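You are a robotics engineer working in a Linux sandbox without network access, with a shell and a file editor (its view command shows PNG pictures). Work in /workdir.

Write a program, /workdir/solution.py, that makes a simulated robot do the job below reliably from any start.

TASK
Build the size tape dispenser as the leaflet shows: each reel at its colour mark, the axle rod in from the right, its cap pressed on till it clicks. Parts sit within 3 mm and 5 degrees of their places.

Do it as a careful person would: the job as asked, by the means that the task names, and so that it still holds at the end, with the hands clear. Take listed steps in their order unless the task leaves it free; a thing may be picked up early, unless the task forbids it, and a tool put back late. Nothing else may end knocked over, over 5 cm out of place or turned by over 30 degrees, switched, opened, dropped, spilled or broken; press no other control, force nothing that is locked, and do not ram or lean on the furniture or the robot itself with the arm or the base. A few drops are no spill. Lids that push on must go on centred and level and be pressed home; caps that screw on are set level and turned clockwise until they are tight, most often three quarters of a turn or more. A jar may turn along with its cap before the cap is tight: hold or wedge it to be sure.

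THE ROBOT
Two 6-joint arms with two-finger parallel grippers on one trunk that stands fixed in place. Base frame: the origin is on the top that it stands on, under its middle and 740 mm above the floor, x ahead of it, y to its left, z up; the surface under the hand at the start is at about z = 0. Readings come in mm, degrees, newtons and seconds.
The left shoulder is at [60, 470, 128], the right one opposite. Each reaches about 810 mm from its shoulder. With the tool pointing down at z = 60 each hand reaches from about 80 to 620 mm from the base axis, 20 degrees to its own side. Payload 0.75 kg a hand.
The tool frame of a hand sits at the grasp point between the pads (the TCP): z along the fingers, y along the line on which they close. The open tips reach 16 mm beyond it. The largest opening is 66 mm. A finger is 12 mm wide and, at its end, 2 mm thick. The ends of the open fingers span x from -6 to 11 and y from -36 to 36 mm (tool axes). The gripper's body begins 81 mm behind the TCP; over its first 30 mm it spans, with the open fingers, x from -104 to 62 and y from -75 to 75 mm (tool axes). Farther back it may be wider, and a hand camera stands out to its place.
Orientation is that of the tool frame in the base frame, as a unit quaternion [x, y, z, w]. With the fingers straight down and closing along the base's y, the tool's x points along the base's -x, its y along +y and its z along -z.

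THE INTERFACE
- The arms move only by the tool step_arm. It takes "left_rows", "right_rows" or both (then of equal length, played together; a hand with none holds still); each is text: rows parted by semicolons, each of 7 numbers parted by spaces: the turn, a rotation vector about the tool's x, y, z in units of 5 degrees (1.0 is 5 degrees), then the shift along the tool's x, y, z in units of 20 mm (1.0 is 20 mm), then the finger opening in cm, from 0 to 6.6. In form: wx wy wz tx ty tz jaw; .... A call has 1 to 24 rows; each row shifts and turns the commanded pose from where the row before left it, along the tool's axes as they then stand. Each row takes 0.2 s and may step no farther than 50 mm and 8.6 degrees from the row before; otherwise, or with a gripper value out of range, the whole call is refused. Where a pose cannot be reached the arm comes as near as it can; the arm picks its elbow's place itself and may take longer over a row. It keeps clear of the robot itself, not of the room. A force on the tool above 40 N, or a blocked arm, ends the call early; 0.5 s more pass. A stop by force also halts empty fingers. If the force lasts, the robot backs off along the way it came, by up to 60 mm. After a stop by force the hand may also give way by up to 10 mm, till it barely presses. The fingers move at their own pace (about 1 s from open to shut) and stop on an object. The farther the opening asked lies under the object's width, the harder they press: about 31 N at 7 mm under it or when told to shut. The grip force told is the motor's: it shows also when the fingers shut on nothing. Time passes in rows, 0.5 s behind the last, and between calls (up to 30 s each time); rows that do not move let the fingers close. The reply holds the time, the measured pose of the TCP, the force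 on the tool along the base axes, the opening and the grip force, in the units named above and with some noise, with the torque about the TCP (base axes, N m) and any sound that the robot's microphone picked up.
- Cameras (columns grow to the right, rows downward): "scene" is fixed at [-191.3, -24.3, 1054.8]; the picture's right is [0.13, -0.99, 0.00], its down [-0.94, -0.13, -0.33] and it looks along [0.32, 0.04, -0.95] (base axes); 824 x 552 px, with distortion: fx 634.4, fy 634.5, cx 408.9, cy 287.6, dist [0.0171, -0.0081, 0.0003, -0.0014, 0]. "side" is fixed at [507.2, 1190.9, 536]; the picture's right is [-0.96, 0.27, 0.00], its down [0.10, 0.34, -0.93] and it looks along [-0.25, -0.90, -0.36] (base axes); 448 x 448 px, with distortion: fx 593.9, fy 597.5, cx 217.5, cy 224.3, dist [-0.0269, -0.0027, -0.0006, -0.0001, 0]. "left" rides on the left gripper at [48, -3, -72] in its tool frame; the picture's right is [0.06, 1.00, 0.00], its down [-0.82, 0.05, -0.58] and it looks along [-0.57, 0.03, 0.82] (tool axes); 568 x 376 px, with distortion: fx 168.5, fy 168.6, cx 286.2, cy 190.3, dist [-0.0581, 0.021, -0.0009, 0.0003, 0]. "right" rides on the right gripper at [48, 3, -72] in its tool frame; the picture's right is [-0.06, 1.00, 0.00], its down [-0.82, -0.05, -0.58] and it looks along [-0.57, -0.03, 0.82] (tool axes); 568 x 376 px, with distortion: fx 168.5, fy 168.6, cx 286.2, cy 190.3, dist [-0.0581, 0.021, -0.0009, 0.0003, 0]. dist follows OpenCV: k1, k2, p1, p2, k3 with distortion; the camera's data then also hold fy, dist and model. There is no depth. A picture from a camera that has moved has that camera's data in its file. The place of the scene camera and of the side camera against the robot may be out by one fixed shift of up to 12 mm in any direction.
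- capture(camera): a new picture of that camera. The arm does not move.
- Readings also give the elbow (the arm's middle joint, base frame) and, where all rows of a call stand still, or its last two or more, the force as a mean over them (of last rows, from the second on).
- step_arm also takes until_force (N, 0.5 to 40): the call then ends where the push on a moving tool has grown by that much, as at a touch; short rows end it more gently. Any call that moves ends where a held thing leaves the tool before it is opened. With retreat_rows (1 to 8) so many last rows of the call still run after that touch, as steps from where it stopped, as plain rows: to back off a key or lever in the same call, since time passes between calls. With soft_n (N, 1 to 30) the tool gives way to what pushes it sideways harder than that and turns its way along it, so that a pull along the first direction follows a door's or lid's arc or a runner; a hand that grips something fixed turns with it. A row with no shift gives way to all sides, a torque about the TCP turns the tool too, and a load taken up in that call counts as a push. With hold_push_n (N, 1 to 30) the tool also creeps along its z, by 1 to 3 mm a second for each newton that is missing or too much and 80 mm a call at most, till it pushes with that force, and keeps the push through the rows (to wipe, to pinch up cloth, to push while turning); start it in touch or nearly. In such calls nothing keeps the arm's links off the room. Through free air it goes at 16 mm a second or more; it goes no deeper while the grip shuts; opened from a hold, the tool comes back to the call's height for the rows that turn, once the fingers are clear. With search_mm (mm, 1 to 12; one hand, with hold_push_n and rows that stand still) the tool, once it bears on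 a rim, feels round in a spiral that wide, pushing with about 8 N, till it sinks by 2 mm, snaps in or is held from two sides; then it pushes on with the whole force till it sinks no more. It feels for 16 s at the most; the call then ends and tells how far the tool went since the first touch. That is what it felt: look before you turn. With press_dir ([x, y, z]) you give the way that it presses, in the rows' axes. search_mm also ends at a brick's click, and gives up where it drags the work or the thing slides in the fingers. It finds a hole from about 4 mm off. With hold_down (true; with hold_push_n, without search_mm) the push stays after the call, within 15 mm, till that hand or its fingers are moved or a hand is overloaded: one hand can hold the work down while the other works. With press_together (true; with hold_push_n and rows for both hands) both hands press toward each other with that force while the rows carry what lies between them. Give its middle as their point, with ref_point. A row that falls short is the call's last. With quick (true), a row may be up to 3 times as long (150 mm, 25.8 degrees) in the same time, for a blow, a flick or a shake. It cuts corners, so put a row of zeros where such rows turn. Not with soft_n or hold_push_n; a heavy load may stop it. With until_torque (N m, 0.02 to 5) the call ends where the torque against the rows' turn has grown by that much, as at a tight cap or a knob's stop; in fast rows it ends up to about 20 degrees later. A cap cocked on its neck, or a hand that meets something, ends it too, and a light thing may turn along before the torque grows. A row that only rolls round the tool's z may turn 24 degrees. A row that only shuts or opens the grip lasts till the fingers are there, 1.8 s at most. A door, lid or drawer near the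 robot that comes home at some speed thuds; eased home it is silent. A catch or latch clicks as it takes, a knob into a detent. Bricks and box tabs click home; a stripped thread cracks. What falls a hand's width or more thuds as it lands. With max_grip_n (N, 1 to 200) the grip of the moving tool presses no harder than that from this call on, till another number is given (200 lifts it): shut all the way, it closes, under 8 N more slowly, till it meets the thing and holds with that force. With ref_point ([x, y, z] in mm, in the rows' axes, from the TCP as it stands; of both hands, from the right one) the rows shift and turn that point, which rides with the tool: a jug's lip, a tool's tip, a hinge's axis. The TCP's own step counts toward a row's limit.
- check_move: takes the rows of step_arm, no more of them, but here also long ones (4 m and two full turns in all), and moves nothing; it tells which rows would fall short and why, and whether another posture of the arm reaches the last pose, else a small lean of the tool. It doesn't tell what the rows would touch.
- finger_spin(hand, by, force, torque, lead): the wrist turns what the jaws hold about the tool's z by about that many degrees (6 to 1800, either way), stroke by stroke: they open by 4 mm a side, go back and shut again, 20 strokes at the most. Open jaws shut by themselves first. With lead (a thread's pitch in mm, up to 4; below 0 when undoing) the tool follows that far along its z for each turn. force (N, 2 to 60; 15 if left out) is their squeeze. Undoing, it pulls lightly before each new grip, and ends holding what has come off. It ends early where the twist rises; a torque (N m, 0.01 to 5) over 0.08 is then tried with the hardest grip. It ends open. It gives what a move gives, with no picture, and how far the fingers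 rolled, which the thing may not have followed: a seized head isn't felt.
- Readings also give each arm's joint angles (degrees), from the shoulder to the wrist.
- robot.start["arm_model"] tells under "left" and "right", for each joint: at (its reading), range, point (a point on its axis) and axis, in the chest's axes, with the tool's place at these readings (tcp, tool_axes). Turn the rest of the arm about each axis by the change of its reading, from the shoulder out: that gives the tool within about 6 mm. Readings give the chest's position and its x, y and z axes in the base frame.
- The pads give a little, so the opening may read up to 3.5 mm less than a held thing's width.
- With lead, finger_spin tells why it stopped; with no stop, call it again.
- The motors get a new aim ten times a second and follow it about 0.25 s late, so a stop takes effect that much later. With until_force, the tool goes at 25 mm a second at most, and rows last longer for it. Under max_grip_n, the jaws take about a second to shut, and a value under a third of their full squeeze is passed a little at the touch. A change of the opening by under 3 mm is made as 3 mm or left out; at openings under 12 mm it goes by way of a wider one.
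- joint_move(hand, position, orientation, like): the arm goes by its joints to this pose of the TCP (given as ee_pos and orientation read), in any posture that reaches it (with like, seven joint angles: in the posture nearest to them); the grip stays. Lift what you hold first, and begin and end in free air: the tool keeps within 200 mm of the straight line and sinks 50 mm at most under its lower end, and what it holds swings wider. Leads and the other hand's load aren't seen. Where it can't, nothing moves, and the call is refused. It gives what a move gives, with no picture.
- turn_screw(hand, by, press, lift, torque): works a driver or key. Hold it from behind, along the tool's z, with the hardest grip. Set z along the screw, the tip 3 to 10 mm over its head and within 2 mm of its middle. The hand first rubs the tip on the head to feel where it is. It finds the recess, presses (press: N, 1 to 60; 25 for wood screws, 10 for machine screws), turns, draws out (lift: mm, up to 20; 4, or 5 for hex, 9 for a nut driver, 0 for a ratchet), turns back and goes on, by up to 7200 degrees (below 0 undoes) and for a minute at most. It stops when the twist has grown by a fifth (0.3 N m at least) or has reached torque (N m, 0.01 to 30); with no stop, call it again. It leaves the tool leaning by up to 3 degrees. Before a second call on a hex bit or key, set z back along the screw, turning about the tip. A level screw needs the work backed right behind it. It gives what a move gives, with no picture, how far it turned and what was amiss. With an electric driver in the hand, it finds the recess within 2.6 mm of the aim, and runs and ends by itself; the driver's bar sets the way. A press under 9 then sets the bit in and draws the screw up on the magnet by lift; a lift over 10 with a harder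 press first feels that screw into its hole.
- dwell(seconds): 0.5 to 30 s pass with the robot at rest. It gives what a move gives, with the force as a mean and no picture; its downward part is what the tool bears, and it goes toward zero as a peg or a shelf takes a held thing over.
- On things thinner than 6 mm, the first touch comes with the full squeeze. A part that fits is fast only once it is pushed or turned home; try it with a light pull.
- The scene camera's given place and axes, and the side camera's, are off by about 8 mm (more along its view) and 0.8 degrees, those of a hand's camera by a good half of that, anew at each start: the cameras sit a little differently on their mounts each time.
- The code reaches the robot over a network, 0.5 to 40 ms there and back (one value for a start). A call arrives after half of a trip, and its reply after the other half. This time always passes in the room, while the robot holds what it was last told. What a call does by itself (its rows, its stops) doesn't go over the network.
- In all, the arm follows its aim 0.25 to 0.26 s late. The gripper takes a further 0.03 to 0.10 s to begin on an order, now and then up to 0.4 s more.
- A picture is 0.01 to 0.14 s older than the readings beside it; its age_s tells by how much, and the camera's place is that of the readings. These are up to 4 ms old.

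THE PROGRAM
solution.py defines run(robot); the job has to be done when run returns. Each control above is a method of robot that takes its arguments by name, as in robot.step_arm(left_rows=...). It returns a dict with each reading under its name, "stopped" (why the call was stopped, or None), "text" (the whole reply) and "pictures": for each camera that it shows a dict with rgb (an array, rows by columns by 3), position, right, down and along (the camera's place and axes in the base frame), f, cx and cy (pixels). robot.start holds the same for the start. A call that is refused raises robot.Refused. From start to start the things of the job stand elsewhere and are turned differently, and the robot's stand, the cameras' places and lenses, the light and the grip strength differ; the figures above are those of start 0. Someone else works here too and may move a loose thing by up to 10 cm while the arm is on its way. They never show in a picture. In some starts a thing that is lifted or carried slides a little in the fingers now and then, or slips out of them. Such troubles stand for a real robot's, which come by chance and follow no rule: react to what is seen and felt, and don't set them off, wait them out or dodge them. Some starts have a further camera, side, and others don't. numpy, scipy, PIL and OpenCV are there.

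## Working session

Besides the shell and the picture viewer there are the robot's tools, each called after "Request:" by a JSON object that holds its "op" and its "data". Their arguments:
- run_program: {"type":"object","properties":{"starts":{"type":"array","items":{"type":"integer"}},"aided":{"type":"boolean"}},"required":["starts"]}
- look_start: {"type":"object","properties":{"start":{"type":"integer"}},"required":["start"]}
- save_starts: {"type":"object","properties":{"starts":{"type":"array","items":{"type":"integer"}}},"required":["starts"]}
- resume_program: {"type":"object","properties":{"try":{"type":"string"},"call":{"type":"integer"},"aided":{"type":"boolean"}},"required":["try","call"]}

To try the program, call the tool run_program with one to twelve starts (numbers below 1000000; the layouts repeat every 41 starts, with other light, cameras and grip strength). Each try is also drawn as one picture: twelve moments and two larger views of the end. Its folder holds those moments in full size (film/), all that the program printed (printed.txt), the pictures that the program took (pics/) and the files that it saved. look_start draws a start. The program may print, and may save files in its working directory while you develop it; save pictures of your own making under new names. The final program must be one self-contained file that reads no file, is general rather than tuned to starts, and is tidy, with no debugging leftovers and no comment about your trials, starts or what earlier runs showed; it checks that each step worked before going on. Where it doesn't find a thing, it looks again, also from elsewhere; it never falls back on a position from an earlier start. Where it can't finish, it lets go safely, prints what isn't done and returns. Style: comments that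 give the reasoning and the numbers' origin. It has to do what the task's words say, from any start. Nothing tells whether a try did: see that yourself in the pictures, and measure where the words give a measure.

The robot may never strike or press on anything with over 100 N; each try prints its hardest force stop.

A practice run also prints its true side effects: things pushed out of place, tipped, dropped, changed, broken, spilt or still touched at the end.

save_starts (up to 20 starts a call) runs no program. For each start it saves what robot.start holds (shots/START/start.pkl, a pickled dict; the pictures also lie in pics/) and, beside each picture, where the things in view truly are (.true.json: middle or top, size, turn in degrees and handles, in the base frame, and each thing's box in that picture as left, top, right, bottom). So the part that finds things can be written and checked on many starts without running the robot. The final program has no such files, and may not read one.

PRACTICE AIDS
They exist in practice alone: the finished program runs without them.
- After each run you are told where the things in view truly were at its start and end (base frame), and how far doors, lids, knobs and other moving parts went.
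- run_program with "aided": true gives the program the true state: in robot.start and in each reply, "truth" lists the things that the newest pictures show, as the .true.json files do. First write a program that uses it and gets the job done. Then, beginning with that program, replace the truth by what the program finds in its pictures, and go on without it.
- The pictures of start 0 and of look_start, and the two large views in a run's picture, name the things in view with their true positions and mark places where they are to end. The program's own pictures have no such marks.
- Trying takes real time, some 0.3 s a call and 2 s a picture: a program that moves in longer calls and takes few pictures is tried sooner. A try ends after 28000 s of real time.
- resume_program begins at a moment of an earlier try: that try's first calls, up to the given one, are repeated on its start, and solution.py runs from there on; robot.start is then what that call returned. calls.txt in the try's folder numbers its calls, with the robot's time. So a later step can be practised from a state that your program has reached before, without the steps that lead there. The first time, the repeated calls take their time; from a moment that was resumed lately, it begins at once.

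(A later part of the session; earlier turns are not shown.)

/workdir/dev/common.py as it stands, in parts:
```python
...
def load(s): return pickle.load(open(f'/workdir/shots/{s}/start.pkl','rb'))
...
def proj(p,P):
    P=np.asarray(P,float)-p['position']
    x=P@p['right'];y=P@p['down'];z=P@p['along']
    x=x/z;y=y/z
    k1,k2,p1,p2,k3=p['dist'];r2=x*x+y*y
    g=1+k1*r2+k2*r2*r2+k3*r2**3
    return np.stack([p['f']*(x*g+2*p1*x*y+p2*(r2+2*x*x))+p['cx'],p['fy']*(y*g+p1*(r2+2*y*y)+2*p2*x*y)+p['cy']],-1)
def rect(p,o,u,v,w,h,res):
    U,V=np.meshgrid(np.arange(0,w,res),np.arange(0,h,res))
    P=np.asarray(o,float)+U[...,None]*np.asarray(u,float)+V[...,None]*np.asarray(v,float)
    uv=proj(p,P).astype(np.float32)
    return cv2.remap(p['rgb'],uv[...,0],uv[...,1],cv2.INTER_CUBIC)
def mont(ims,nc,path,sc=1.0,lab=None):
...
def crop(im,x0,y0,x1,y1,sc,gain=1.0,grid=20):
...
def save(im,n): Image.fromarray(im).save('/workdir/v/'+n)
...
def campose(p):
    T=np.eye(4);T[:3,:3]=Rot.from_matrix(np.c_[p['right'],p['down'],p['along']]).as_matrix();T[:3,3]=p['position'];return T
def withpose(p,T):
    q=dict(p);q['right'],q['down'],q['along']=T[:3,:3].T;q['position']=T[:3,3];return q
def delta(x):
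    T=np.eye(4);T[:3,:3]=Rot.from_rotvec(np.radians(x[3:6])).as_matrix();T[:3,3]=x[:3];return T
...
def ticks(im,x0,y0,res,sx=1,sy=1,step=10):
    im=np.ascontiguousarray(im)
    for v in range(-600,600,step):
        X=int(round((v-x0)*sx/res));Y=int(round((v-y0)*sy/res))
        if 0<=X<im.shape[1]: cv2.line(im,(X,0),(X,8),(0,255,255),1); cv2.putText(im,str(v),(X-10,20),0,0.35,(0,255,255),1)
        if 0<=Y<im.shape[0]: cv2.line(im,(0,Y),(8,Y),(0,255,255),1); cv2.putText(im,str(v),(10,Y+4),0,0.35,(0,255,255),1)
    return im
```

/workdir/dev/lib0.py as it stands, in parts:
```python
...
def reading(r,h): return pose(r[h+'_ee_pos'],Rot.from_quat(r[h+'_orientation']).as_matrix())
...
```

```bash
cd /workdir/dev; ls -la --time-style=full-iso ../runs/006_start8/ ../runs/006_start38 | grep -E 'log|solution|printed'; python3 - <<'E'
from common import *
L=pickle.load(open('../runs/006_start8/log.pkl','rb'))
print(len(L),[l['r'][l['h']+'_finger_gap'] for l in L[:12]])
g=lambda im:(255*(im/255.)**0.55).astype(np.uint8)
mont([g(L[i]['pic']['rgb']) for i in (0,3,5,12,13,14)],3,'a.png')
E
```

```text
-rw-r--r-- 1 agent agent 34414441 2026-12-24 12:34:48.452520777 +0000 log.pkl
-rw-r--r-- 1 agent agent        0 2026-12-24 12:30:02.893396259 +0000 printed.txt
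-rw-r--r-- 1 agent agent     3397 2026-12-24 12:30:02.391027599 +0000 solution.py
-rw-r--r-- 1 agent agent 34414287 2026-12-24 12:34:47.916520758 +0000 log.pkl
-rw-r--r-- 1 agent agent        0 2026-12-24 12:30:02.815500084 +0000 printed.txt
-rw-r--r-- 1 agent agent     3397 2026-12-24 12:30:02.316257404 +0000 solution.py
52 [66.1, 56.0, 39.9, 24.1, 11.9, 0.0, 66.1, 56.0, 39.9, 24.1, 11.9, 0.0]
```

View /workdir/v/a.png

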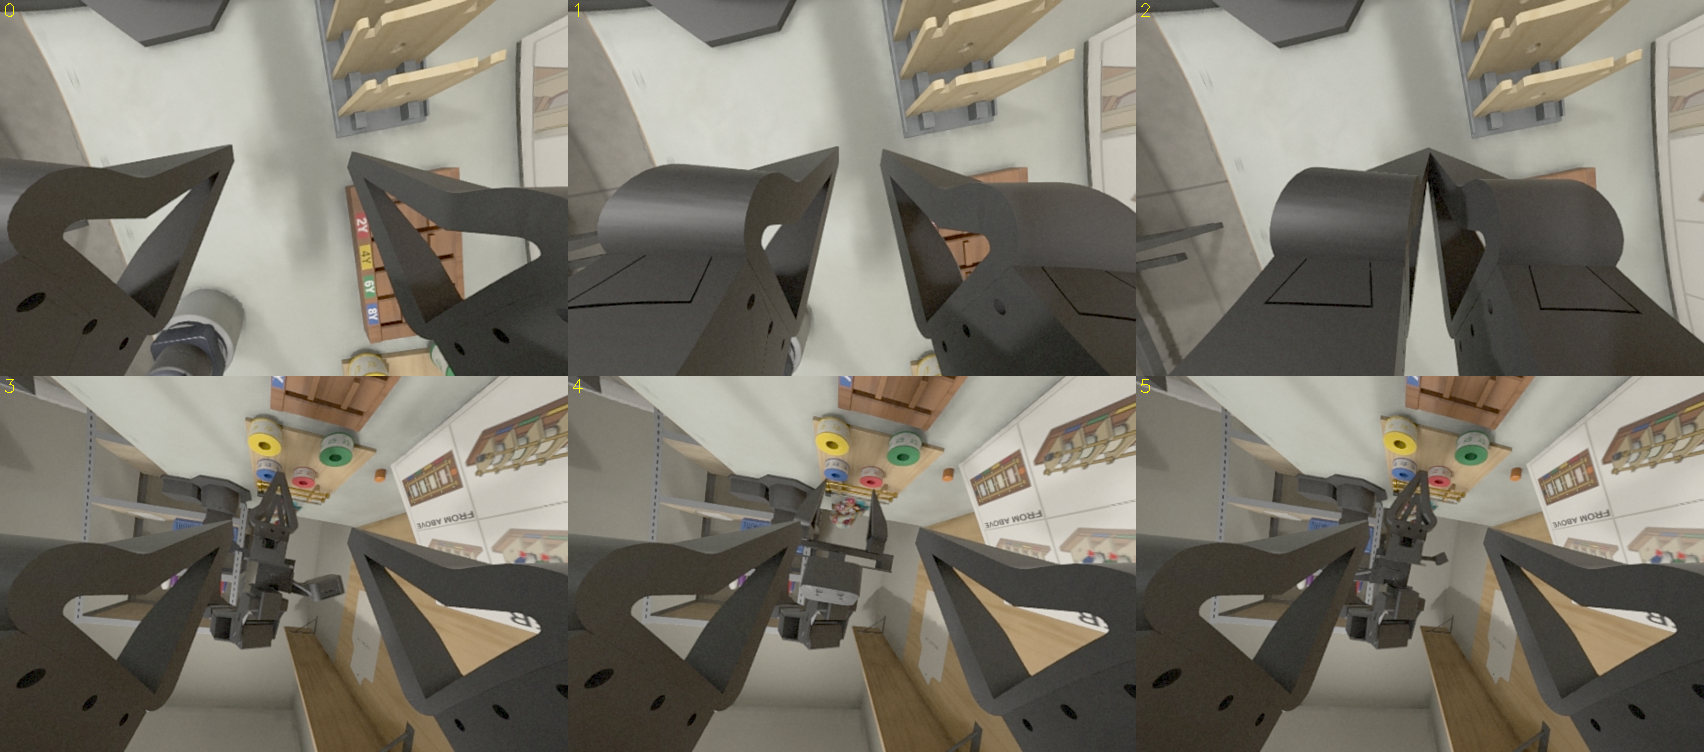

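```bash
cd /workdir/dev; python3 - <<'E'
from common import *
L=pickle.load(open('../runs/006_start8/log.pkl','rb'))
ims=[crop(L[i]['pic']['rgb'],210,80,350,230,4,2.0) for i in (12,13,14)]
a=np.hstack(ims)
b=crop(L[0]['pic']['rgb'],0,130,560,376,3,2.2)
c=crop(L[2]['pic']['rgb'],0,130,560,376,3,2.2)
save(np.vstack([a,b,c]),'a.png')
E
```

```text
(no output)
```

View /workdir/v/a.png

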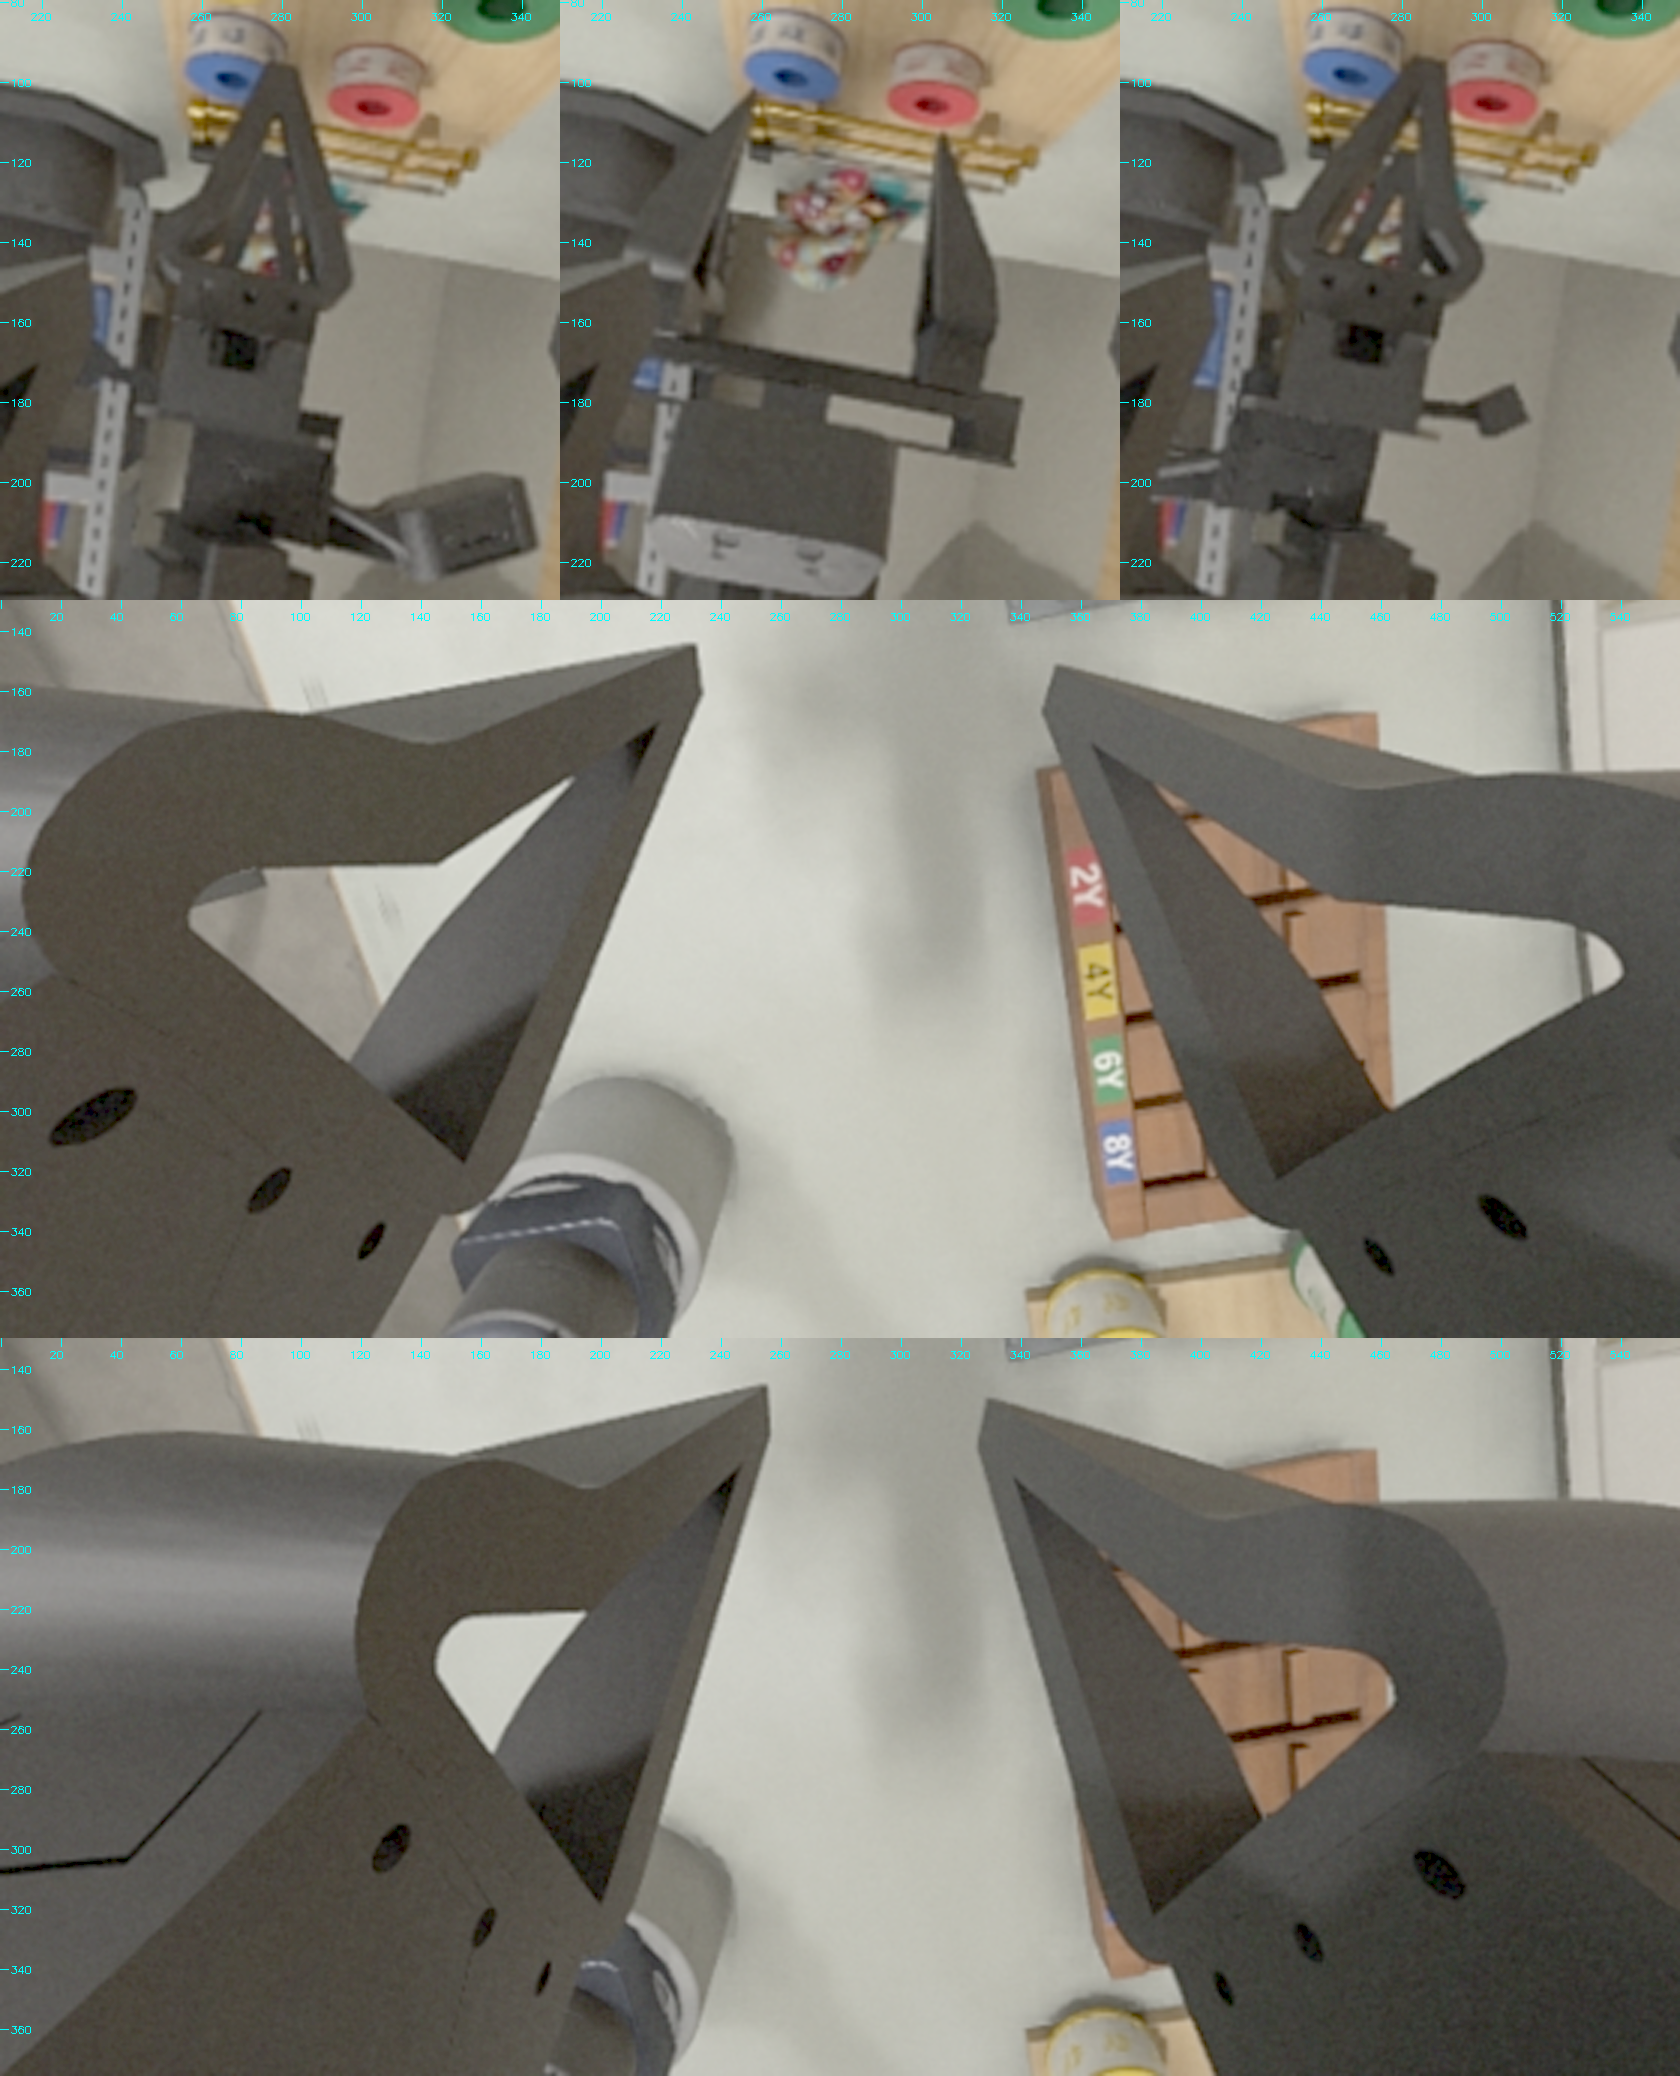

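```bash
cd /workdir/dev; cat > fing1.py <<'E'
from common import *
from lib0 import reading
L=pickle.load(open('../runs/006_start8/log.pkl','rb'))
for i in (0,6):
    print(np.linalg.inv(reading(L[i]['r'],L[i]['h']))@campose(L[i]['pic']))
obs=[]
def add(i,off,side,**k):
    for n,(X,Y) in k.items(): obs.append((i,side,n,X/3-.5,(Y-off)/3+130-.5))
add(0,600,-1,A=(696,645),B=(703,692),ap=(659,722),co=(466,1163),ki=(438,862),h1=(93,1117),h2=(269,1190),h3=(372,1241))
add(0,600,1,A=(1056,664),B=(1042,712),ap=(1093,743),co=(1278,1179),ki=(1338,899),h2=(1503,1217),h3=(1379,1257))
add(2,1338,-1,A=(767,1385),B=(770,1433),ap=(742,1463),co=(602,1904),h1=(391,1848),h2=(485,1927),h3=(543,1979))
add(2,1338,1,A=(987,1398),B=(978,1447),ap=(1014,1476),co=(1155,1916),ki=(1208,1635),h1=(1440,1874),h2=(1308,1942),h3=(1223,1988))
names=['A','B','ap','co','ki','h1','h2','h3']
T0=np.linalg.inv(reading(L[0]['r'],'left'))@campose(L[0]['pic'])
P0=np.array([[6,0,16],[-6,0,16],[0,0,5],[-15,0,-45],[15,0,-30],[15,0,-55],[0,0,-55],[-10,0,-55.]])
def f(x):
    q=withpose(L[0]['pic'],T0@delta(x[:6]));P=x[6:].reshape(-1,3);r=[]
    for i,s,n,u,v in obs:
        p=P[names.index(n)];g=L[i]['r']['left_finger_gap']
        r+=list(proj(q,[p[0],s*(g/2+p[1]),p[2]])-[u,v])
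    return np.r_[r,x[:3]/10,x[3:6]/1.5]
r=least_squares(f,np.r_[np.zeros(6),P0.ravel()]);print(r.x[:6],np.std(r.fun));print(dict(zip(names,r.x[6:].reshape(-1,3))))
T=T0@delta(r.x[:6]);print(T)
q=withpose(L[0]['pic'],T)
ims=[ticks((255*(rect(q,[-40,s*33,25],[1,0,0],[0,0,-1],80,100,0.12)/255.)**.45).astype(np.uint8),-40,25,0.12,1,-1) for s in(-1,1)]
save(np.hstack(ims),'a.png')
E
python3 fing1.py
```

```text
[[  0.06  -0.82  -0.57  46.88]
 [  1.     0.05   0.03  -2.3 ]
 [ -0.    -0.57   0.82 -71.33]
 [  0.     0.     0.     1.  ]]
[[ -0.06  -0.82  -0.57  47.98]
 [  1.    -0.05  -0.03   2.27]
 [ -0.    -0.57   0.82 -71.66]
 [  0.     0.     0.     1.  ]]
[-3.43 -0.16 -0.12 -0.    0.05  0.04] 0.3218995282645735
{'A': array([12.57,  0.95, 19.99]), 'B': array([ 2.67,  0.85, 19.82]), 'ap': array([ 7.13,  2.17, -0.22]), 'co': array([-11.8 ,   7.23, -54.24]), 'ki': array([ 14.51,   7.82, -40.5 ]), 'h1': array([ 17.3 ,   8.25, -60.57]), 'h2': array([  5.45,   7.95, -60.65]), 'h3': array([ -6.67,   7.93, -60.7 ])}
[[  0.06  -0.82  -0.57  46.88]
 [  1.     0.05   0.04  -5.74]
 [ -0.    -0.57   0.82 -71.33]
 [  0.     0.     0.     1.  ]]
```

View /workdir/v/a.png

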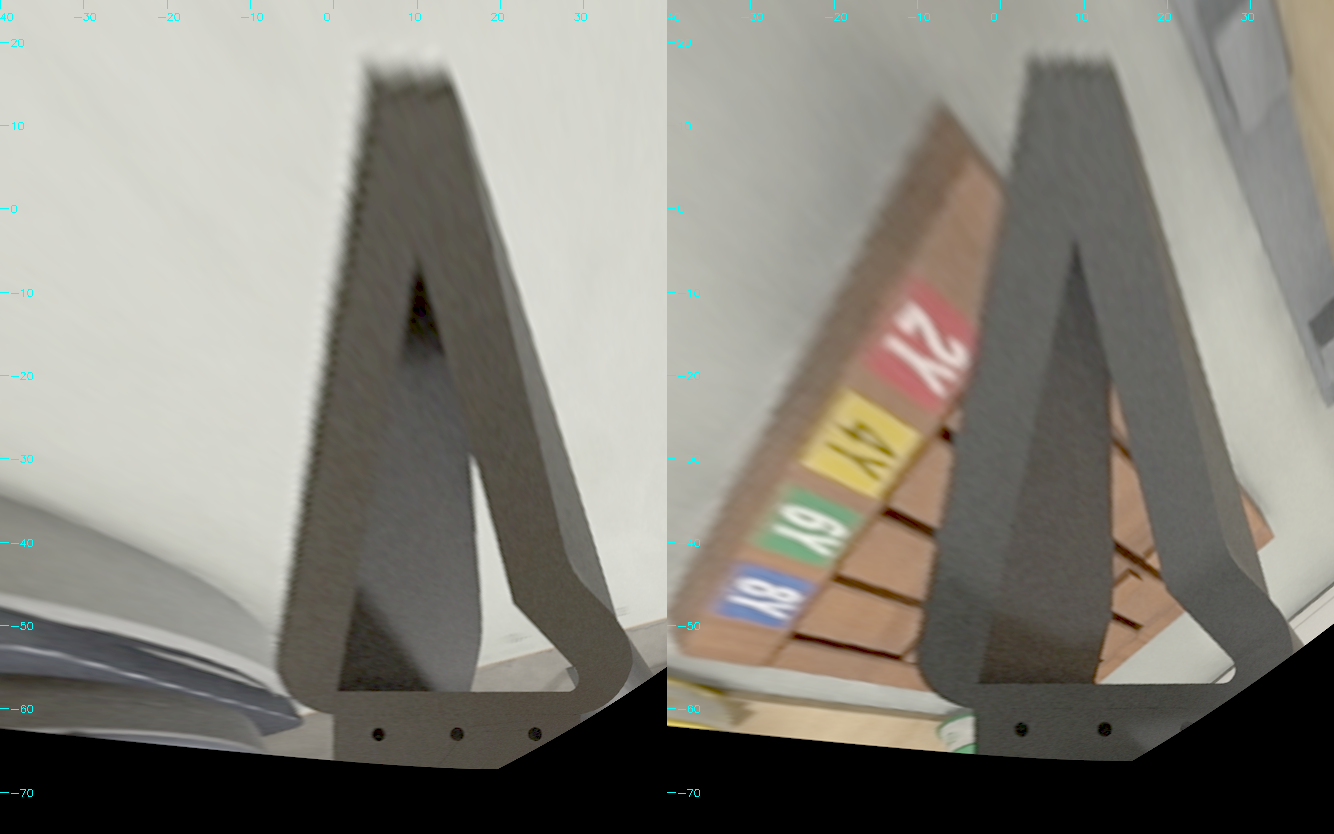

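```bash
mkdir -p /workdir/src; cd /workdir/src; cat > 10_geometry.py <<'E'
import cv2
import numpy as np
from scipy.spatial.transform import Rotation

# ---------------------------------------------------------------------------
# Poses (4 x 4, mm and degrees)
# ---------------------------------------------------------------------------

norm = np.linalg.norm
inv = np.linalg.inv


def unit(v):
    v = np.asarray(v, float)
    return v / np.maximum(norm(v, axis=-1, keepdims=True), 1e-9)


def pose(position=(0, 0, 0), axes=None):
    T = np.eye(4)
    T[:3, 3] = position
    if axes is not None:
        T[:3, :3] = axes
    return T


def shift(x=0.0, y=0.0, z=0.0):
    return pose((x, y, z))


def turn(axis, degrees):
    return pose(axes=Rotation.from_euler(axis, degrees, degrees=True).as_matrix())


def step_pose(v):
    """The pose of a shift v[:3] and a rotation vector v[3:]."""
    return pose(v[:3], Rotation.from_rotvec(np.radians(v[3:6])).as_matrix())


def pose_step(T):
    """The inverse of step_pose."""
    return np.r_[T[:3, 3], np.degrees(Rotation.from_matrix(T[:3, :3]).as_rotvec())]


def apply(T, points):
    return np.asarray(points, float) @ T[:3, :3].T + T[:3, 3]


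def yaw_of(T):
    return np.degrees(np.arctan2(T[1, 0], T[0, 0]))


def angle_between(a, b):
    return np.degrees(np.arccos(np.clip(unit(a) @ unit(b), -1, 1)))


# Fingers straight down, closing along y.
DOWN = pose(axes=np.diag([-1.0, 1.0, -1.0]))
E
cat > 20_vision.py <<'E'


# ---------------------------------------------------------------------------
# Pictures and the fitting of shapes to their edges
# ---------------------------------------------------------------------------

# Colours (RGB) of the materials' upward faces as the hand cameras show them.
PAINT = dict(table=(165, 165, 150), walnut=(150, 88, 58), groove=(45, 25, 15),
             ply=(210, 175, 115), rack=(75, 76, 80), board=(190, 145, 92),
             red=(200, 60, 70), yellow=(228, 182, 55), green=(65, 140, 80),
             blue=(68, 90, 165), tape=(200, 195, 180), orange=(215, 95, 28),
             brass=(175, 122, 30), steel=(150, 148, 142), black=(34, 32, 32),
             hole=(40, 30, 20))
MATERIALS = list(PAINT)
# Brightness, red against green and yellow against blue. Brightness counts
# least, as shadows change it most.
OPPONENT = np.array([[1 / 6, 1 / 6, 1 / 6], [1.2, -1.2, 0], [0.45, 0.45, -0.9]], np.float32)
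PAINT_FEATURES = np.array([PAINT[m] for m in MATERIALS], float) @ OPPONENT.T


class Picture:
    """One camera picture with its lens; T is the camera's pose (x right, y down, z along)."""

    def __init__(self, data):
        self.rgb = np.asarray(data['rgb'])
        self.height, self.width = self.rgb.shape[:2]
        self.focal = np.array([data['f'], data.get('fy', data['f'])], float)
        self.centre = np.array([data['cx'], data['cy']], float)
        self.dist = np.array(data.get('dist', np.zeros(5)), float)
        axes = np.c_[data['right'], data['down'], data['along']]
        self.T = pose(data['position'], Rotation.from_matrix(axes).as_matrix())
        self.features = cv2.GaussianBlur(self.rgb.astype(np.float32) @ OPPONENT.T, (0, 0), 0.6)
        self.blind = np.zeros((self.height, self.width), bool)

    def _distort(self, xy):
        k1, k2, p1, p2, k3 = self.dist
        x, y = xy[..., 0], xy[..., 1]
        r2 = np.minimum(x * x + y * y, 6.0)     # the polynomial holds inside the picture only
        gain = 1 + r2 * (k1 + r2 * (k2 + r2 * k3))
        return np.stack([x * gain + 2 * p1 * x * y + p2 * (r2 + 2 * x * x),
                         y * gain + p1 * (r2 + 2 * y * y) + 2 * p2 * x * y], -1)

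    def pixels(self, local):
        """Pixels of points given in the camera's own axes."""
        xy = local[..., :2] / np.maximum(local[..., 2:], 1.0)
        return self._distort(xy) * self.focal + self.centre

    def project(self, points):
        return self.pixels(apply(inv(self.T), points))

    def rays(self, uv):
        """Unit directions of the rays through pixels, in the room's axes."""
        want = (np.asarray(uv, float) - self.centre) / self.focal
        xy = want.copy()
        for _ in range(12):
            xy += 0.8 * (want - self._distort(xy))
        return unit(np.concatenate([xy, np.ones_like(xy[..., :1])], -1)) @ self.T[:3, :3].T

    def on_level(self, uv, z):
        """Where the rays through pixels meet the level plane at height z."""
        d = self.rays(uv)
        return self.T[:3, 3] + d * (z - self.T[2, 3]) / np.minimum(d[..., 2:], -1e-6)

    def sample(self, uv, image=None):
        """Values between the pixels; uv is rows x columns x 2."""
        uv = uv.astype(np.float32)
        return cv2.remap(self.features if image is None else image, uv[..., 0], uv[..., 1],
                         cv2.INTER_LINEAR, borderMode=cv2.BORDER_REPLICATE)

    def shows(self, uv, margin=3):
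        """Which pixels lie inside the picture and not behind the hand's own fingers."""
        u, v = uv[..., 0], uv[..., 1]
        inside = (u > margin) & (u < self.width - 1 - margin) & (v > margin) & (v < self.height - 1 - margin)
        return inside & ~self.blind[np.where(inside, v, 0).astype(int), np.where(inside, u, 0).astype(int)]


class Shape:
    """A rigid shape of boxes and cylinders, with sample points along their edges."""

    def __init__(self):
        self.boxes, self.rounds = [], []
        self.points, self.tangents = np.zeros((0, 3)), np.zeros((0, 3))

    def line(self, a, b, spacing=3.0):
        a, b = np.array(a, float), np.array(b, float)
        n = max(1, int(round(norm(b - a) / spacing)))
        self.points = np.r_[self.points, a + (b - a) * ((np.arange(n) + 0.5) / n)[:, None]]
        self.tangents = np.r_[self.tangents, np.tile(unit(b - a), (n, 1))]

    def box(self, xs, ys, zs, material, spacing=3.0):
        """A box between the given bounds; without a spacing it only hides what is behind it."""
        self.boxes.append((np.array([xs, ys, zs], float).T, MATERIALS.index(material)))
        if spacing:
            for i in (0, 1):
                for j in (0, 1):
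                    self.line((xs[0], ys[i], zs[j]), (xs[1], ys[i], zs[j]), spacing)
                    self.line((xs[i], ys[0], zs[j]), (xs[i], ys[1], zs[j]), spacing)
                    self.line((xs[i], ys[j], zs[0]), (xs[i], ys[j], zs[1]), spacing)
        return self

    def round(self, radius, ys, material, x=0.0, z=0.0, spacing=2.0):
        """A cylinder along y through (x, z)."""
        self.rounds.append((radius, np.array(ys, float), np.array([x, 0, z], float),
                            MATERIALS.index(material), spacing))
        if spacing:
            a = np.linspace(0, 2 * np.pi, max(12, int(2 * np.pi * radius / spacing)), endpoint=False)
            for y in ys if abs(ys[1] - ys[0]) > 0.2 else ys[:1]:
                self.points = np.r_[self.points, np.c_[x + radius * np.cos(a), 0 * a + y, z + radius * np.sin(a)]]
                self.tangents = np.r_[self.tangents, np.c_[-np.sin(a), 0 * a, np.cos(a)]]
        return self

    def edges(self, eye):
        """The edge samples, with the cylinders' outlines as seen from eye."""
        points, tangents = [self.points], [self.tangents]
        for radius, ys, middle, _, spacing in self.rounds:
            n = int((ys[1] - ys[0]) / spacing) if spacing else 0
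            to_eye = (eye - middle)[[0, 2]]
            if n == 0 or norm(to_eye) < 1.05 * radius:
                continue
            y = ys[0] + (ys[1] - ys[0]) * (np.arange(n) + 0.5) / n
            for side in (-1, 1):
                a = np.arctan2(to_eye[1], to_eye[0]) + side * np.arccos(radius / norm(to_eye))
                points.append(middle + np.c_[0 * y + radius * np.cos(a), y, 0 * y + radius * np.sin(a)])
                tangents.append(np.tile([0.0, 1.0, 0.0], (n, 1)))
        return np.concatenate(points), np.concatenate(tangents)

    def cast(self, eye, rays):
        """Distance, material and surface normal of the first hit of each ray."""
        rays = np.where(np.abs(rays) < 1e-9, 1e-9, rays)
        depth, paint, normal = np.full(len(rays), np.inf), np.zeros(len(rays), int), np.zeros((len(rays), 3))
        for bounds, material in self.boxes:
            t = (bounds[:, None, :] - eye) / rays
            enter = t.min(0)
            near = enter.max(1)
            hit = np.flatnonzero((near < t.max(0).min(1)) & (near > 0) & (near < depth))
            axis = enter[hit].argmax(1)
            depth[hit], paint[hit], normal[hit] = near[hit], material, 0
            normal[hit, axis] = -np.sign(rays[hit, axis])
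        for radius, ys, middle, material, _ in self.rounds:
            o, d = (eye - middle)[[0, 2]], rays[:, [0, 2]]
            a, b = (d * d).sum(1), d @ o
            square = b * b - a * (o @ o - radius ** 2)
            root = np.sqrt(np.maximum(square, 0))
            t = (ys[:, None] - eye[1]) / rays[:, 1]
            side, end = (-b - root) / a, t.min(0)
            near = np.maximum(side, end)
            hit = np.flatnonzero((square > 0) & (near < np.minimum((-b + root) / a, t.max(0)))
                                 & (near > 0) & (near < depth))
            depth[hit], paint[hit] = near[hit], material
            outward = (eye - middle + rays[hit] * near[hit, None]) * [1, 0, 1] / radius
            normal[hit] = np.where((side > end)[hit, None], outward, -np.sign(rays[hit]) * [0, 1, 0])
        return depth, paint, normal


class Body:
    """A shape at a pose, for one fit.

    sigma: how far it may be off, along and about its own axes (0: not at all).
    on: a body that it sits in and moves with. held: it moves with the camera.
    used: False if it only hides other things.
    """

    def __init__(self, shape, T, sigma=(0,) * 6, on=None, held=False, used=True):
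        self.shape, self.T, self.sigma = shape, T.copy(), np.array(sigma, float)
        self.on, self.held, self.used = on, held, used
        self.seen, self.match, self.spread = 0, 0.0, self.sigma


def look_through(pic, bodies, uv, ground):
    """Distance and expected colour of what the pixels uv show."""
    eye, rays = pic.T[:3, 3], pic.rays(uv)
    depth = np.full(len(uv), 1e4)
    paint, normal = np.full(len(uv), MATERIALS.index(ground)), np.tile([0.0, 0.0, 1.0], (len(uv), 1))
    for body in bodies:
        d, m, n = body.shape.cast(apply(inv(body.T), eye), rays @ body.T[:3, :3])
        hit = d < depth
        depth[hit], paint[hit], normal[hit] = d[hit], m[hit], n[hit] @ body.T[:3, :3].T
    # The light comes from above: upright faces show about half as bright.
    shade = 0.55 + 0.45 * np.clip(normal[:, 2], -0.3, 1)
    return depth, PAINT_FEATURES[paint] * shade[:, None]


def visible_edges(pic, bodies, ground):
    """The edge samples in view: owner, point, pixel normal and expected colour step."""
    eye = pic.T[:3, 3]
    owner, points, tangents = [], [], []
    for i, body in enumerate(bodies):
        if body.used:
            p, t = body.shape.edges(apply(inv(body.T), eye))
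            owner.append(np.full(len(p), i))
            points.append(apply(body.T, p))
            tangents.append(t @ body.T[:3, :3].T)
    owner, points, tangents = map(np.concatenate, (owner, points, tangents))
    uv = pic.project(points)
    along = pic.project(points + tangents) - uv
    keep = pic.shows(uv) & ((points - eye) @ pic.T[:3, 2] > 15)
    # An edge seen end on says little; of samples that crowd in one place, one is enough.
    keep &= norm(np.cross(tangents, unit(points - eye)), axis=1) > 0.2
    owner, points, uv, along = owner[keep], points[keep], uv[keep], unit(along[keep])
    across = np.c_[-along[:, 1], along[:, 0]]
    across *= np.where(across @ [0.8, 0.6] < 0, -1, 1)[:, None]
    offsets = np.array([-0.15, 0.15, -1.3, 1.3])
    depth, colour = look_through(pic, bodies, (uv + offsets[:, None, None] * across).reshape(-1, 2), ground)
    depth, colour = depth.reshape(4, -1), colour.reshape(4, -1, 3)
    step, wide_step = colour[1] - colour[0], colour[3] - colour[2]
    size = norm(step, axis=1)
    keep = (depth[:2].min(0) > norm(points - eye, axis=1) - 3.5) & (size > 12)
    # Where a second edge runs within the blur, the two cannot be told apart.
    keep &= norm(wide_step - step, axis=1) < 0.6 * size
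    cell = np.c_[np.floor(uv / 2), np.round(across * 1.2)][keep]
    index = np.flatnonzero(keep)[np.unique(cell, axis=0, return_index=True)[1]]
    return owner[index], points[index], across[index], step[index]


def edge_strength(pic, uv, across, step, reach):
    """How well the picture shows the expected colour step, every half pixel across each edge."""
    offsets = np.arange(-reach - 1.5, reach + 1.6, 0.5)
    line = uv[:, None] + offsets[None, :, None] * across[:, None]
    along = np.c_[across[:, 1], -across[:, 0]][:, None]
    profile = (pic.sample(line - along) + pic.sample(line) + pic.sample(line + along)) / 3
    change = profile[:, 4:] - profile[:, :-4]
    # Steps count in proportion to the brightness about them, so shadows do no harm.
    light = 95 / (15 + profile[..., 0].max(1))
    strength = np.einsum('nkc,nc->nk', change, unit(step)) * (light / np.sqrt(45 * norm(step, axis=1)))[:, None]
    return offsets[2:-2], np.where(pic.shows(line[:, 2:-2], 1), strength, 0)


def nearest_edges(pic, uv, across, step, reach):
    """For each sample the offset (pixels) of the likeliest edge and its weight (0: none)."""
    offsets, strength = edge_strength(pic, uv, across, step, reach)
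    middle = strength[:, 1:-1]
    peak = (middle >= strength[:, :-2]) & (middle > strength[:, 2:]) & (middle > 0.1)
    merit = np.where(peak, np.sqrt(np.clip(middle, 0, 0.8)) * np.exp(-0.5 * (offsets[1:-1] / reach) ** 2), 0)
    k, n = merit.argmax(1) + 1, np.arange(len(uv))
    a, b, c = strength[n, k - 1], strength[n, k], strength[n, k + 1]
    offset = offsets[k] + 0.25 * (a - c) / np.minimum(a - 2 * b + c, -1e-6) * (merit.max(1) > 0)
    return offset, np.where(merit.max(1) > 0, np.clip(b / 0.4, 0, 1), 0)


def twist(points, T):
    """How points move (n x 3 x 6) with small steps (mm, degrees) along and about the axes of T."""
    axes = T[:3, :3].T
    turning = np.radians(np.cross(axes[None], (points - T[:3, 3])[:, None]))
    return np.concatenate([np.broadcast_to(axes, turning.shape), turning], 1).transpose(0, 2, 1)


def fit(pic, bodies, camera_sigma=(0,) * 6, pivot=None, reaches=(6, 4, 2.5, 1.5), ground='table'):
    """Moves the camera and the bodies till their edges lie on those of the picture.

    The camera may be off by camera_sigma along and about the axes of the pose pivot.
    Each pass looks for edges within its reach (pixels). Afterwards each body tells how
    many of its samples were in view (seen), what share was found (match) and how sure
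    its pose is (spread).
    """
    pivot = (pic.T if pivot is None else pivot).copy()
    sigma = np.concatenate([camera_sigma] + [b.sigma for b in bodies]).astype(float)
    free = sigma > 0
    total = np.zeros(len(sigma))
    for body in bodies:
        body.seen, body.match = 0, 0.0
    for reach in reaches:
        owner, points, across, step = visible_edges(pic, bodies, ground)
        if len(owner) < 6:
            return
        uv = pic.project(points)
        offset, weight = nearest_edges(pic, uv, across, step, reach)
        slope = np.stack([((pic.project(points + 0.1 * e) - uv) * across).sum(1) * 10 for e in np.eye(3)], 1)
        J = np.zeros((len(uv), len(sigma)))
        for i, body in enumerate(bodies):
            mine = owner == i
            if not body.held:
                J[mine, :6] = -np.einsum('nc,ncd->nd', slope[mine], twist(points[mine], pivot))
            for moved in filter(None, (body, body.on)):
                k = 6 + 6 * bodies.index(moved)
                J[mine, k:k + 6] = np.einsum('nc,ncd->nd', slope[mine], twist(points[mine], moved.T))
        J, x = J[:, free], np.zeros(free.sum())
        # Neighbouring samples err alike, so each counts as if it were 1.2 pixels unsure.
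        for width in reach * np.array([1.0, 0.6, 0.4, 0.3, 0.3, 0.3]):
            w = weight / (1 + ((offset - J @ x) / max(width, 0.5)) ** 2) ** 2 / 1.2 ** 2
            H = (J.T * w) @ J + np.diag(sigma[free] ** -2.0)
            x = np.linalg.solve(H, (J.T * w) @ offset - total[free] / sigma[free] ** 2)
        change, spread = np.zeros(len(sigma)), np.zeros(len(sigma))
        change[free], spread[free] = x, np.sqrt(np.diag(inv(H)))
        total += change
        moves = [T @ step_pose(change[6 * i:6 * i + 6]) @ inv(T) for i, T in enumerate([pivot] + [b.T for b in bodies])]
        pivot, pic.T = moves[0] @ pivot, moves[0] @ pic.T
        found = (weight > 0.3) & (np.abs(offset - J @ x) < 0.9)
        for i, body in enumerate(bodies):
            carrier = moves[0] if body.held else moves[1 + bodies.index(body.on)] if body.on else np.eye(4)
            body.T = carrier @ moves[1 + i] @ body.T
            body.seen = int((owner == i).sum())
            body.match = found[owner == i].sum() / max(body.seen, 1)
            body.spread = spread[6 + 6 * i:12 + 6 * i]
        pic.spread, pic.misfit = spread[:6], float(((total[free] / sigma[free]) ** 2).sum())
E
cd ../dev; cat > core.py <<'E'
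import glob,types,sys
src=''.join(open(f).read() for f in sorted(glob.glob('/workdir/src/[1-9]*.py')))
open('/tmp/core_src.py','w').write(src)
exec(compile(src,'/tmp/core_src.py','exec'),globals())
def overlay(pic,bodies,sc=3,box=None,ground='table',gain=1.3):
    owner,points,across,step=visible_edges(pic,bodies,ground)
    uv=pic.project(points);off,w=nearest_edges(pic,uv,across,step,1.5)
    if box is None:
        lo=np.maximum(uv.min(0)-15,0).astype(int);hi=np.minimum(uv.max(0)+15,[pic.width,pic.height]).astype(int)
    else: lo=np.array(box[:2]);hi=np.array(box[2:])
    im=cv2.resize(pic.rgb[lo[1]:hi[1],lo[0]:hi[0]],None,fx=sc,fy=sc,interpolation=cv2.INTER_CUBIC)
    im=np.ascontiguousarray((255*(im/255.)**(1/gain)).astype(np.uint8))
    for p,o,k in zip((uv-lo+.5)*sc-.5,off,w):
        c=(0,255,0) if k>.3 and abs(o)<.9 else (255,0,255)
        cv2.circle(im,(int(p[0]*16),int(p[1]*16)),16,c,-1,cv2.LINE_AA,4)
    return im
E
python3 - <<'E'
from common import *
from lib0 import reading
X=[]
for s in range(40):
    d=load(s)
    X.append([np.r_[(np.linalg.inv(reading(d,h))@campose(d['pictures'][h]))[:3,3],np.degrees(Rot.from_matrix((np.linalg.inv(reading(d,h))@campose(d['pictures'][h]))[:3,:3]).as_rotvec())] for h in('left','right')])
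X=np.array(X);print(X.mean(0),X.std(0));print(X[:6,0])
print({(tuple(load(s)['pictures'][h]['dist']),load(s)['pictures'][h]['cx']) for s in range(40) for h in('left','right')})
E
```

```text
[[ 47.44  -2.84 -70.9  -28.06 -26.45  83.62]
 [ 47.49   2.92 -71.64 -26.86 -28.55  90.21]] [[0.66 0.54 0.2  0.06 0.08 0.09]
 [0.62 0.39 0.55 0.07 0.07 0.08]]
[[ 48.37  -3.4  -70.9  -28.16 -26.35  83.64]
 [ 46.48  -2.75 -71.02 -27.98 -26.47  83.67]
 [ 46.97  -3.47 -70.01 -28.04 -26.46  83.53]
 [ 47.78  -2.15 -71.19 -28.11 -26.41  83.66]
 [ 47.29  -3.5  -71.1  -27.98 -26.41  83.59]
 [ 47.87  -2.3  -70.79 -28.   -26.48  83.55]]
{((np.float64(-0.0581), np.float64(0.021), np.float64(-0.0009), np.float64(0.0003), np.float64(0.0)), 286.2)}
```

```bash
cd /workdir/dev; python3 - <<'E'
from common import *
from lib0 import reading
for run in ('006_start8','006_start38'):
  L=pickle.load(open(f'../runs/{run}/log.pkl','rb'))
  for h in('left','right'):
    X=np.array([(np.linalg.inv(reading(l['r'],h))@campose(l['pic']))[:3,3] for l in L if l['cam']==h])
    W=np.array([campose(l['pic'])[:3,3]-(reading(l['r'],h)@[47.5,-2.9 if h=='left' else 2.9,-71.3,1])[:3] for l in L if l['cam']==h])
    print(run,h,X.mean(0),X.std(0),W.mean(0),W.std(0))
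E
cat > fing2.py <<'E'
from common import *
import core as c
from lib0 import reading
# silhouette segments of one finger: (x, dy, z) ends; dy outward from the reading's half gap
NOM={h:c.step_pose(np.array(v)) for h,v in dict(left=[47.5,-2.9,-71.3,-28.06,-26.45,83.62],right=[47.5,2.9,-71.3,-26.86,-28.55,90.21]).items()}
data=[];cams=[]
for s in range(40):
    d=load(s)
    for h in('left','right'):
        data.append((len(cams),c.Picture(d['pictures'][h]),d[h+'_finger_gap']));cams.append((s,h))
for run,s in (('006_start8',8),('006_start38',38)):
    L=pickle.load(open(f'../runs/{run}/log.pkl','rb'))
    for l in L[:12]:
        if l['r'][l['h']+'_finger_gap']>20: data.append((cams.index((s,l['h'])),c.Picture(l['pic']),l['r'][l['h']+'_finger_gap']))
V=np.array([[12.57,.95,19.99],[2.67,.85,19.82],[-17.5,6.8,-49],[21,16,-30],[14.51,7.82,-40.5],[11,4.5,-20],[8,7.3,-54.2],[22,7.3,-54.2]])
def ends(V): return [(V[0],V[1],.15,.85),(V[1],V[2],.04,.9),(V[0],V[3],.04,.8),(V[4],V[5],.08,.7),(V[6],V[7],0.1,.9)]
ims=[]
for i in (82,83):
    k,p,g=data[i];p.T=NOM[cams[k][1]]@c.shift(-3.43-0.6,0,0)@c.shift(0,0.5,0.3)
    im=crop(p.rgb,0,130,560,376,3,2.2)
    for a,b,t0,t1 in ends(V):
        for s in(-1,1):
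            P=a+(b-a)*np.linspace(t0,t1,12)[:,None];P[:,1]=s*(P[:,1]+g/2)
            for u in p.project(P): cv2.circle(im,(int((u[0]+.5)*3),int((u[1]-130+.5)*3)),2,(255,0,0),-1)
    ims.append(im)
save(np.vstack(ims),'a.png')
E
python3 fing2.py
```

```text
006_start8 left [ 47.2   -2.65 -70.72] [0.4  0.69 0.31] [ 0.61 -0.68 -0.56] [0.19 0.14 0.17]
006_start8 right [ 47.46   2.56 -71.84] [0.42 0.25 0.17] [ 0.51 -0.27  0.52] [0.15 0.21 0.11]
006_start38 left [ 48.02  -2.9  -71.27] [0.4  0.62 0.27] [-0.39  0.75 -0.27] [0.19 0.17 0.2 ]
006_start38 right [ 47.52   3.07 -71.76] [0.39 0.25 0.16] [-0.38  0.2   0.47] [0.19 0.15 0.14]
```

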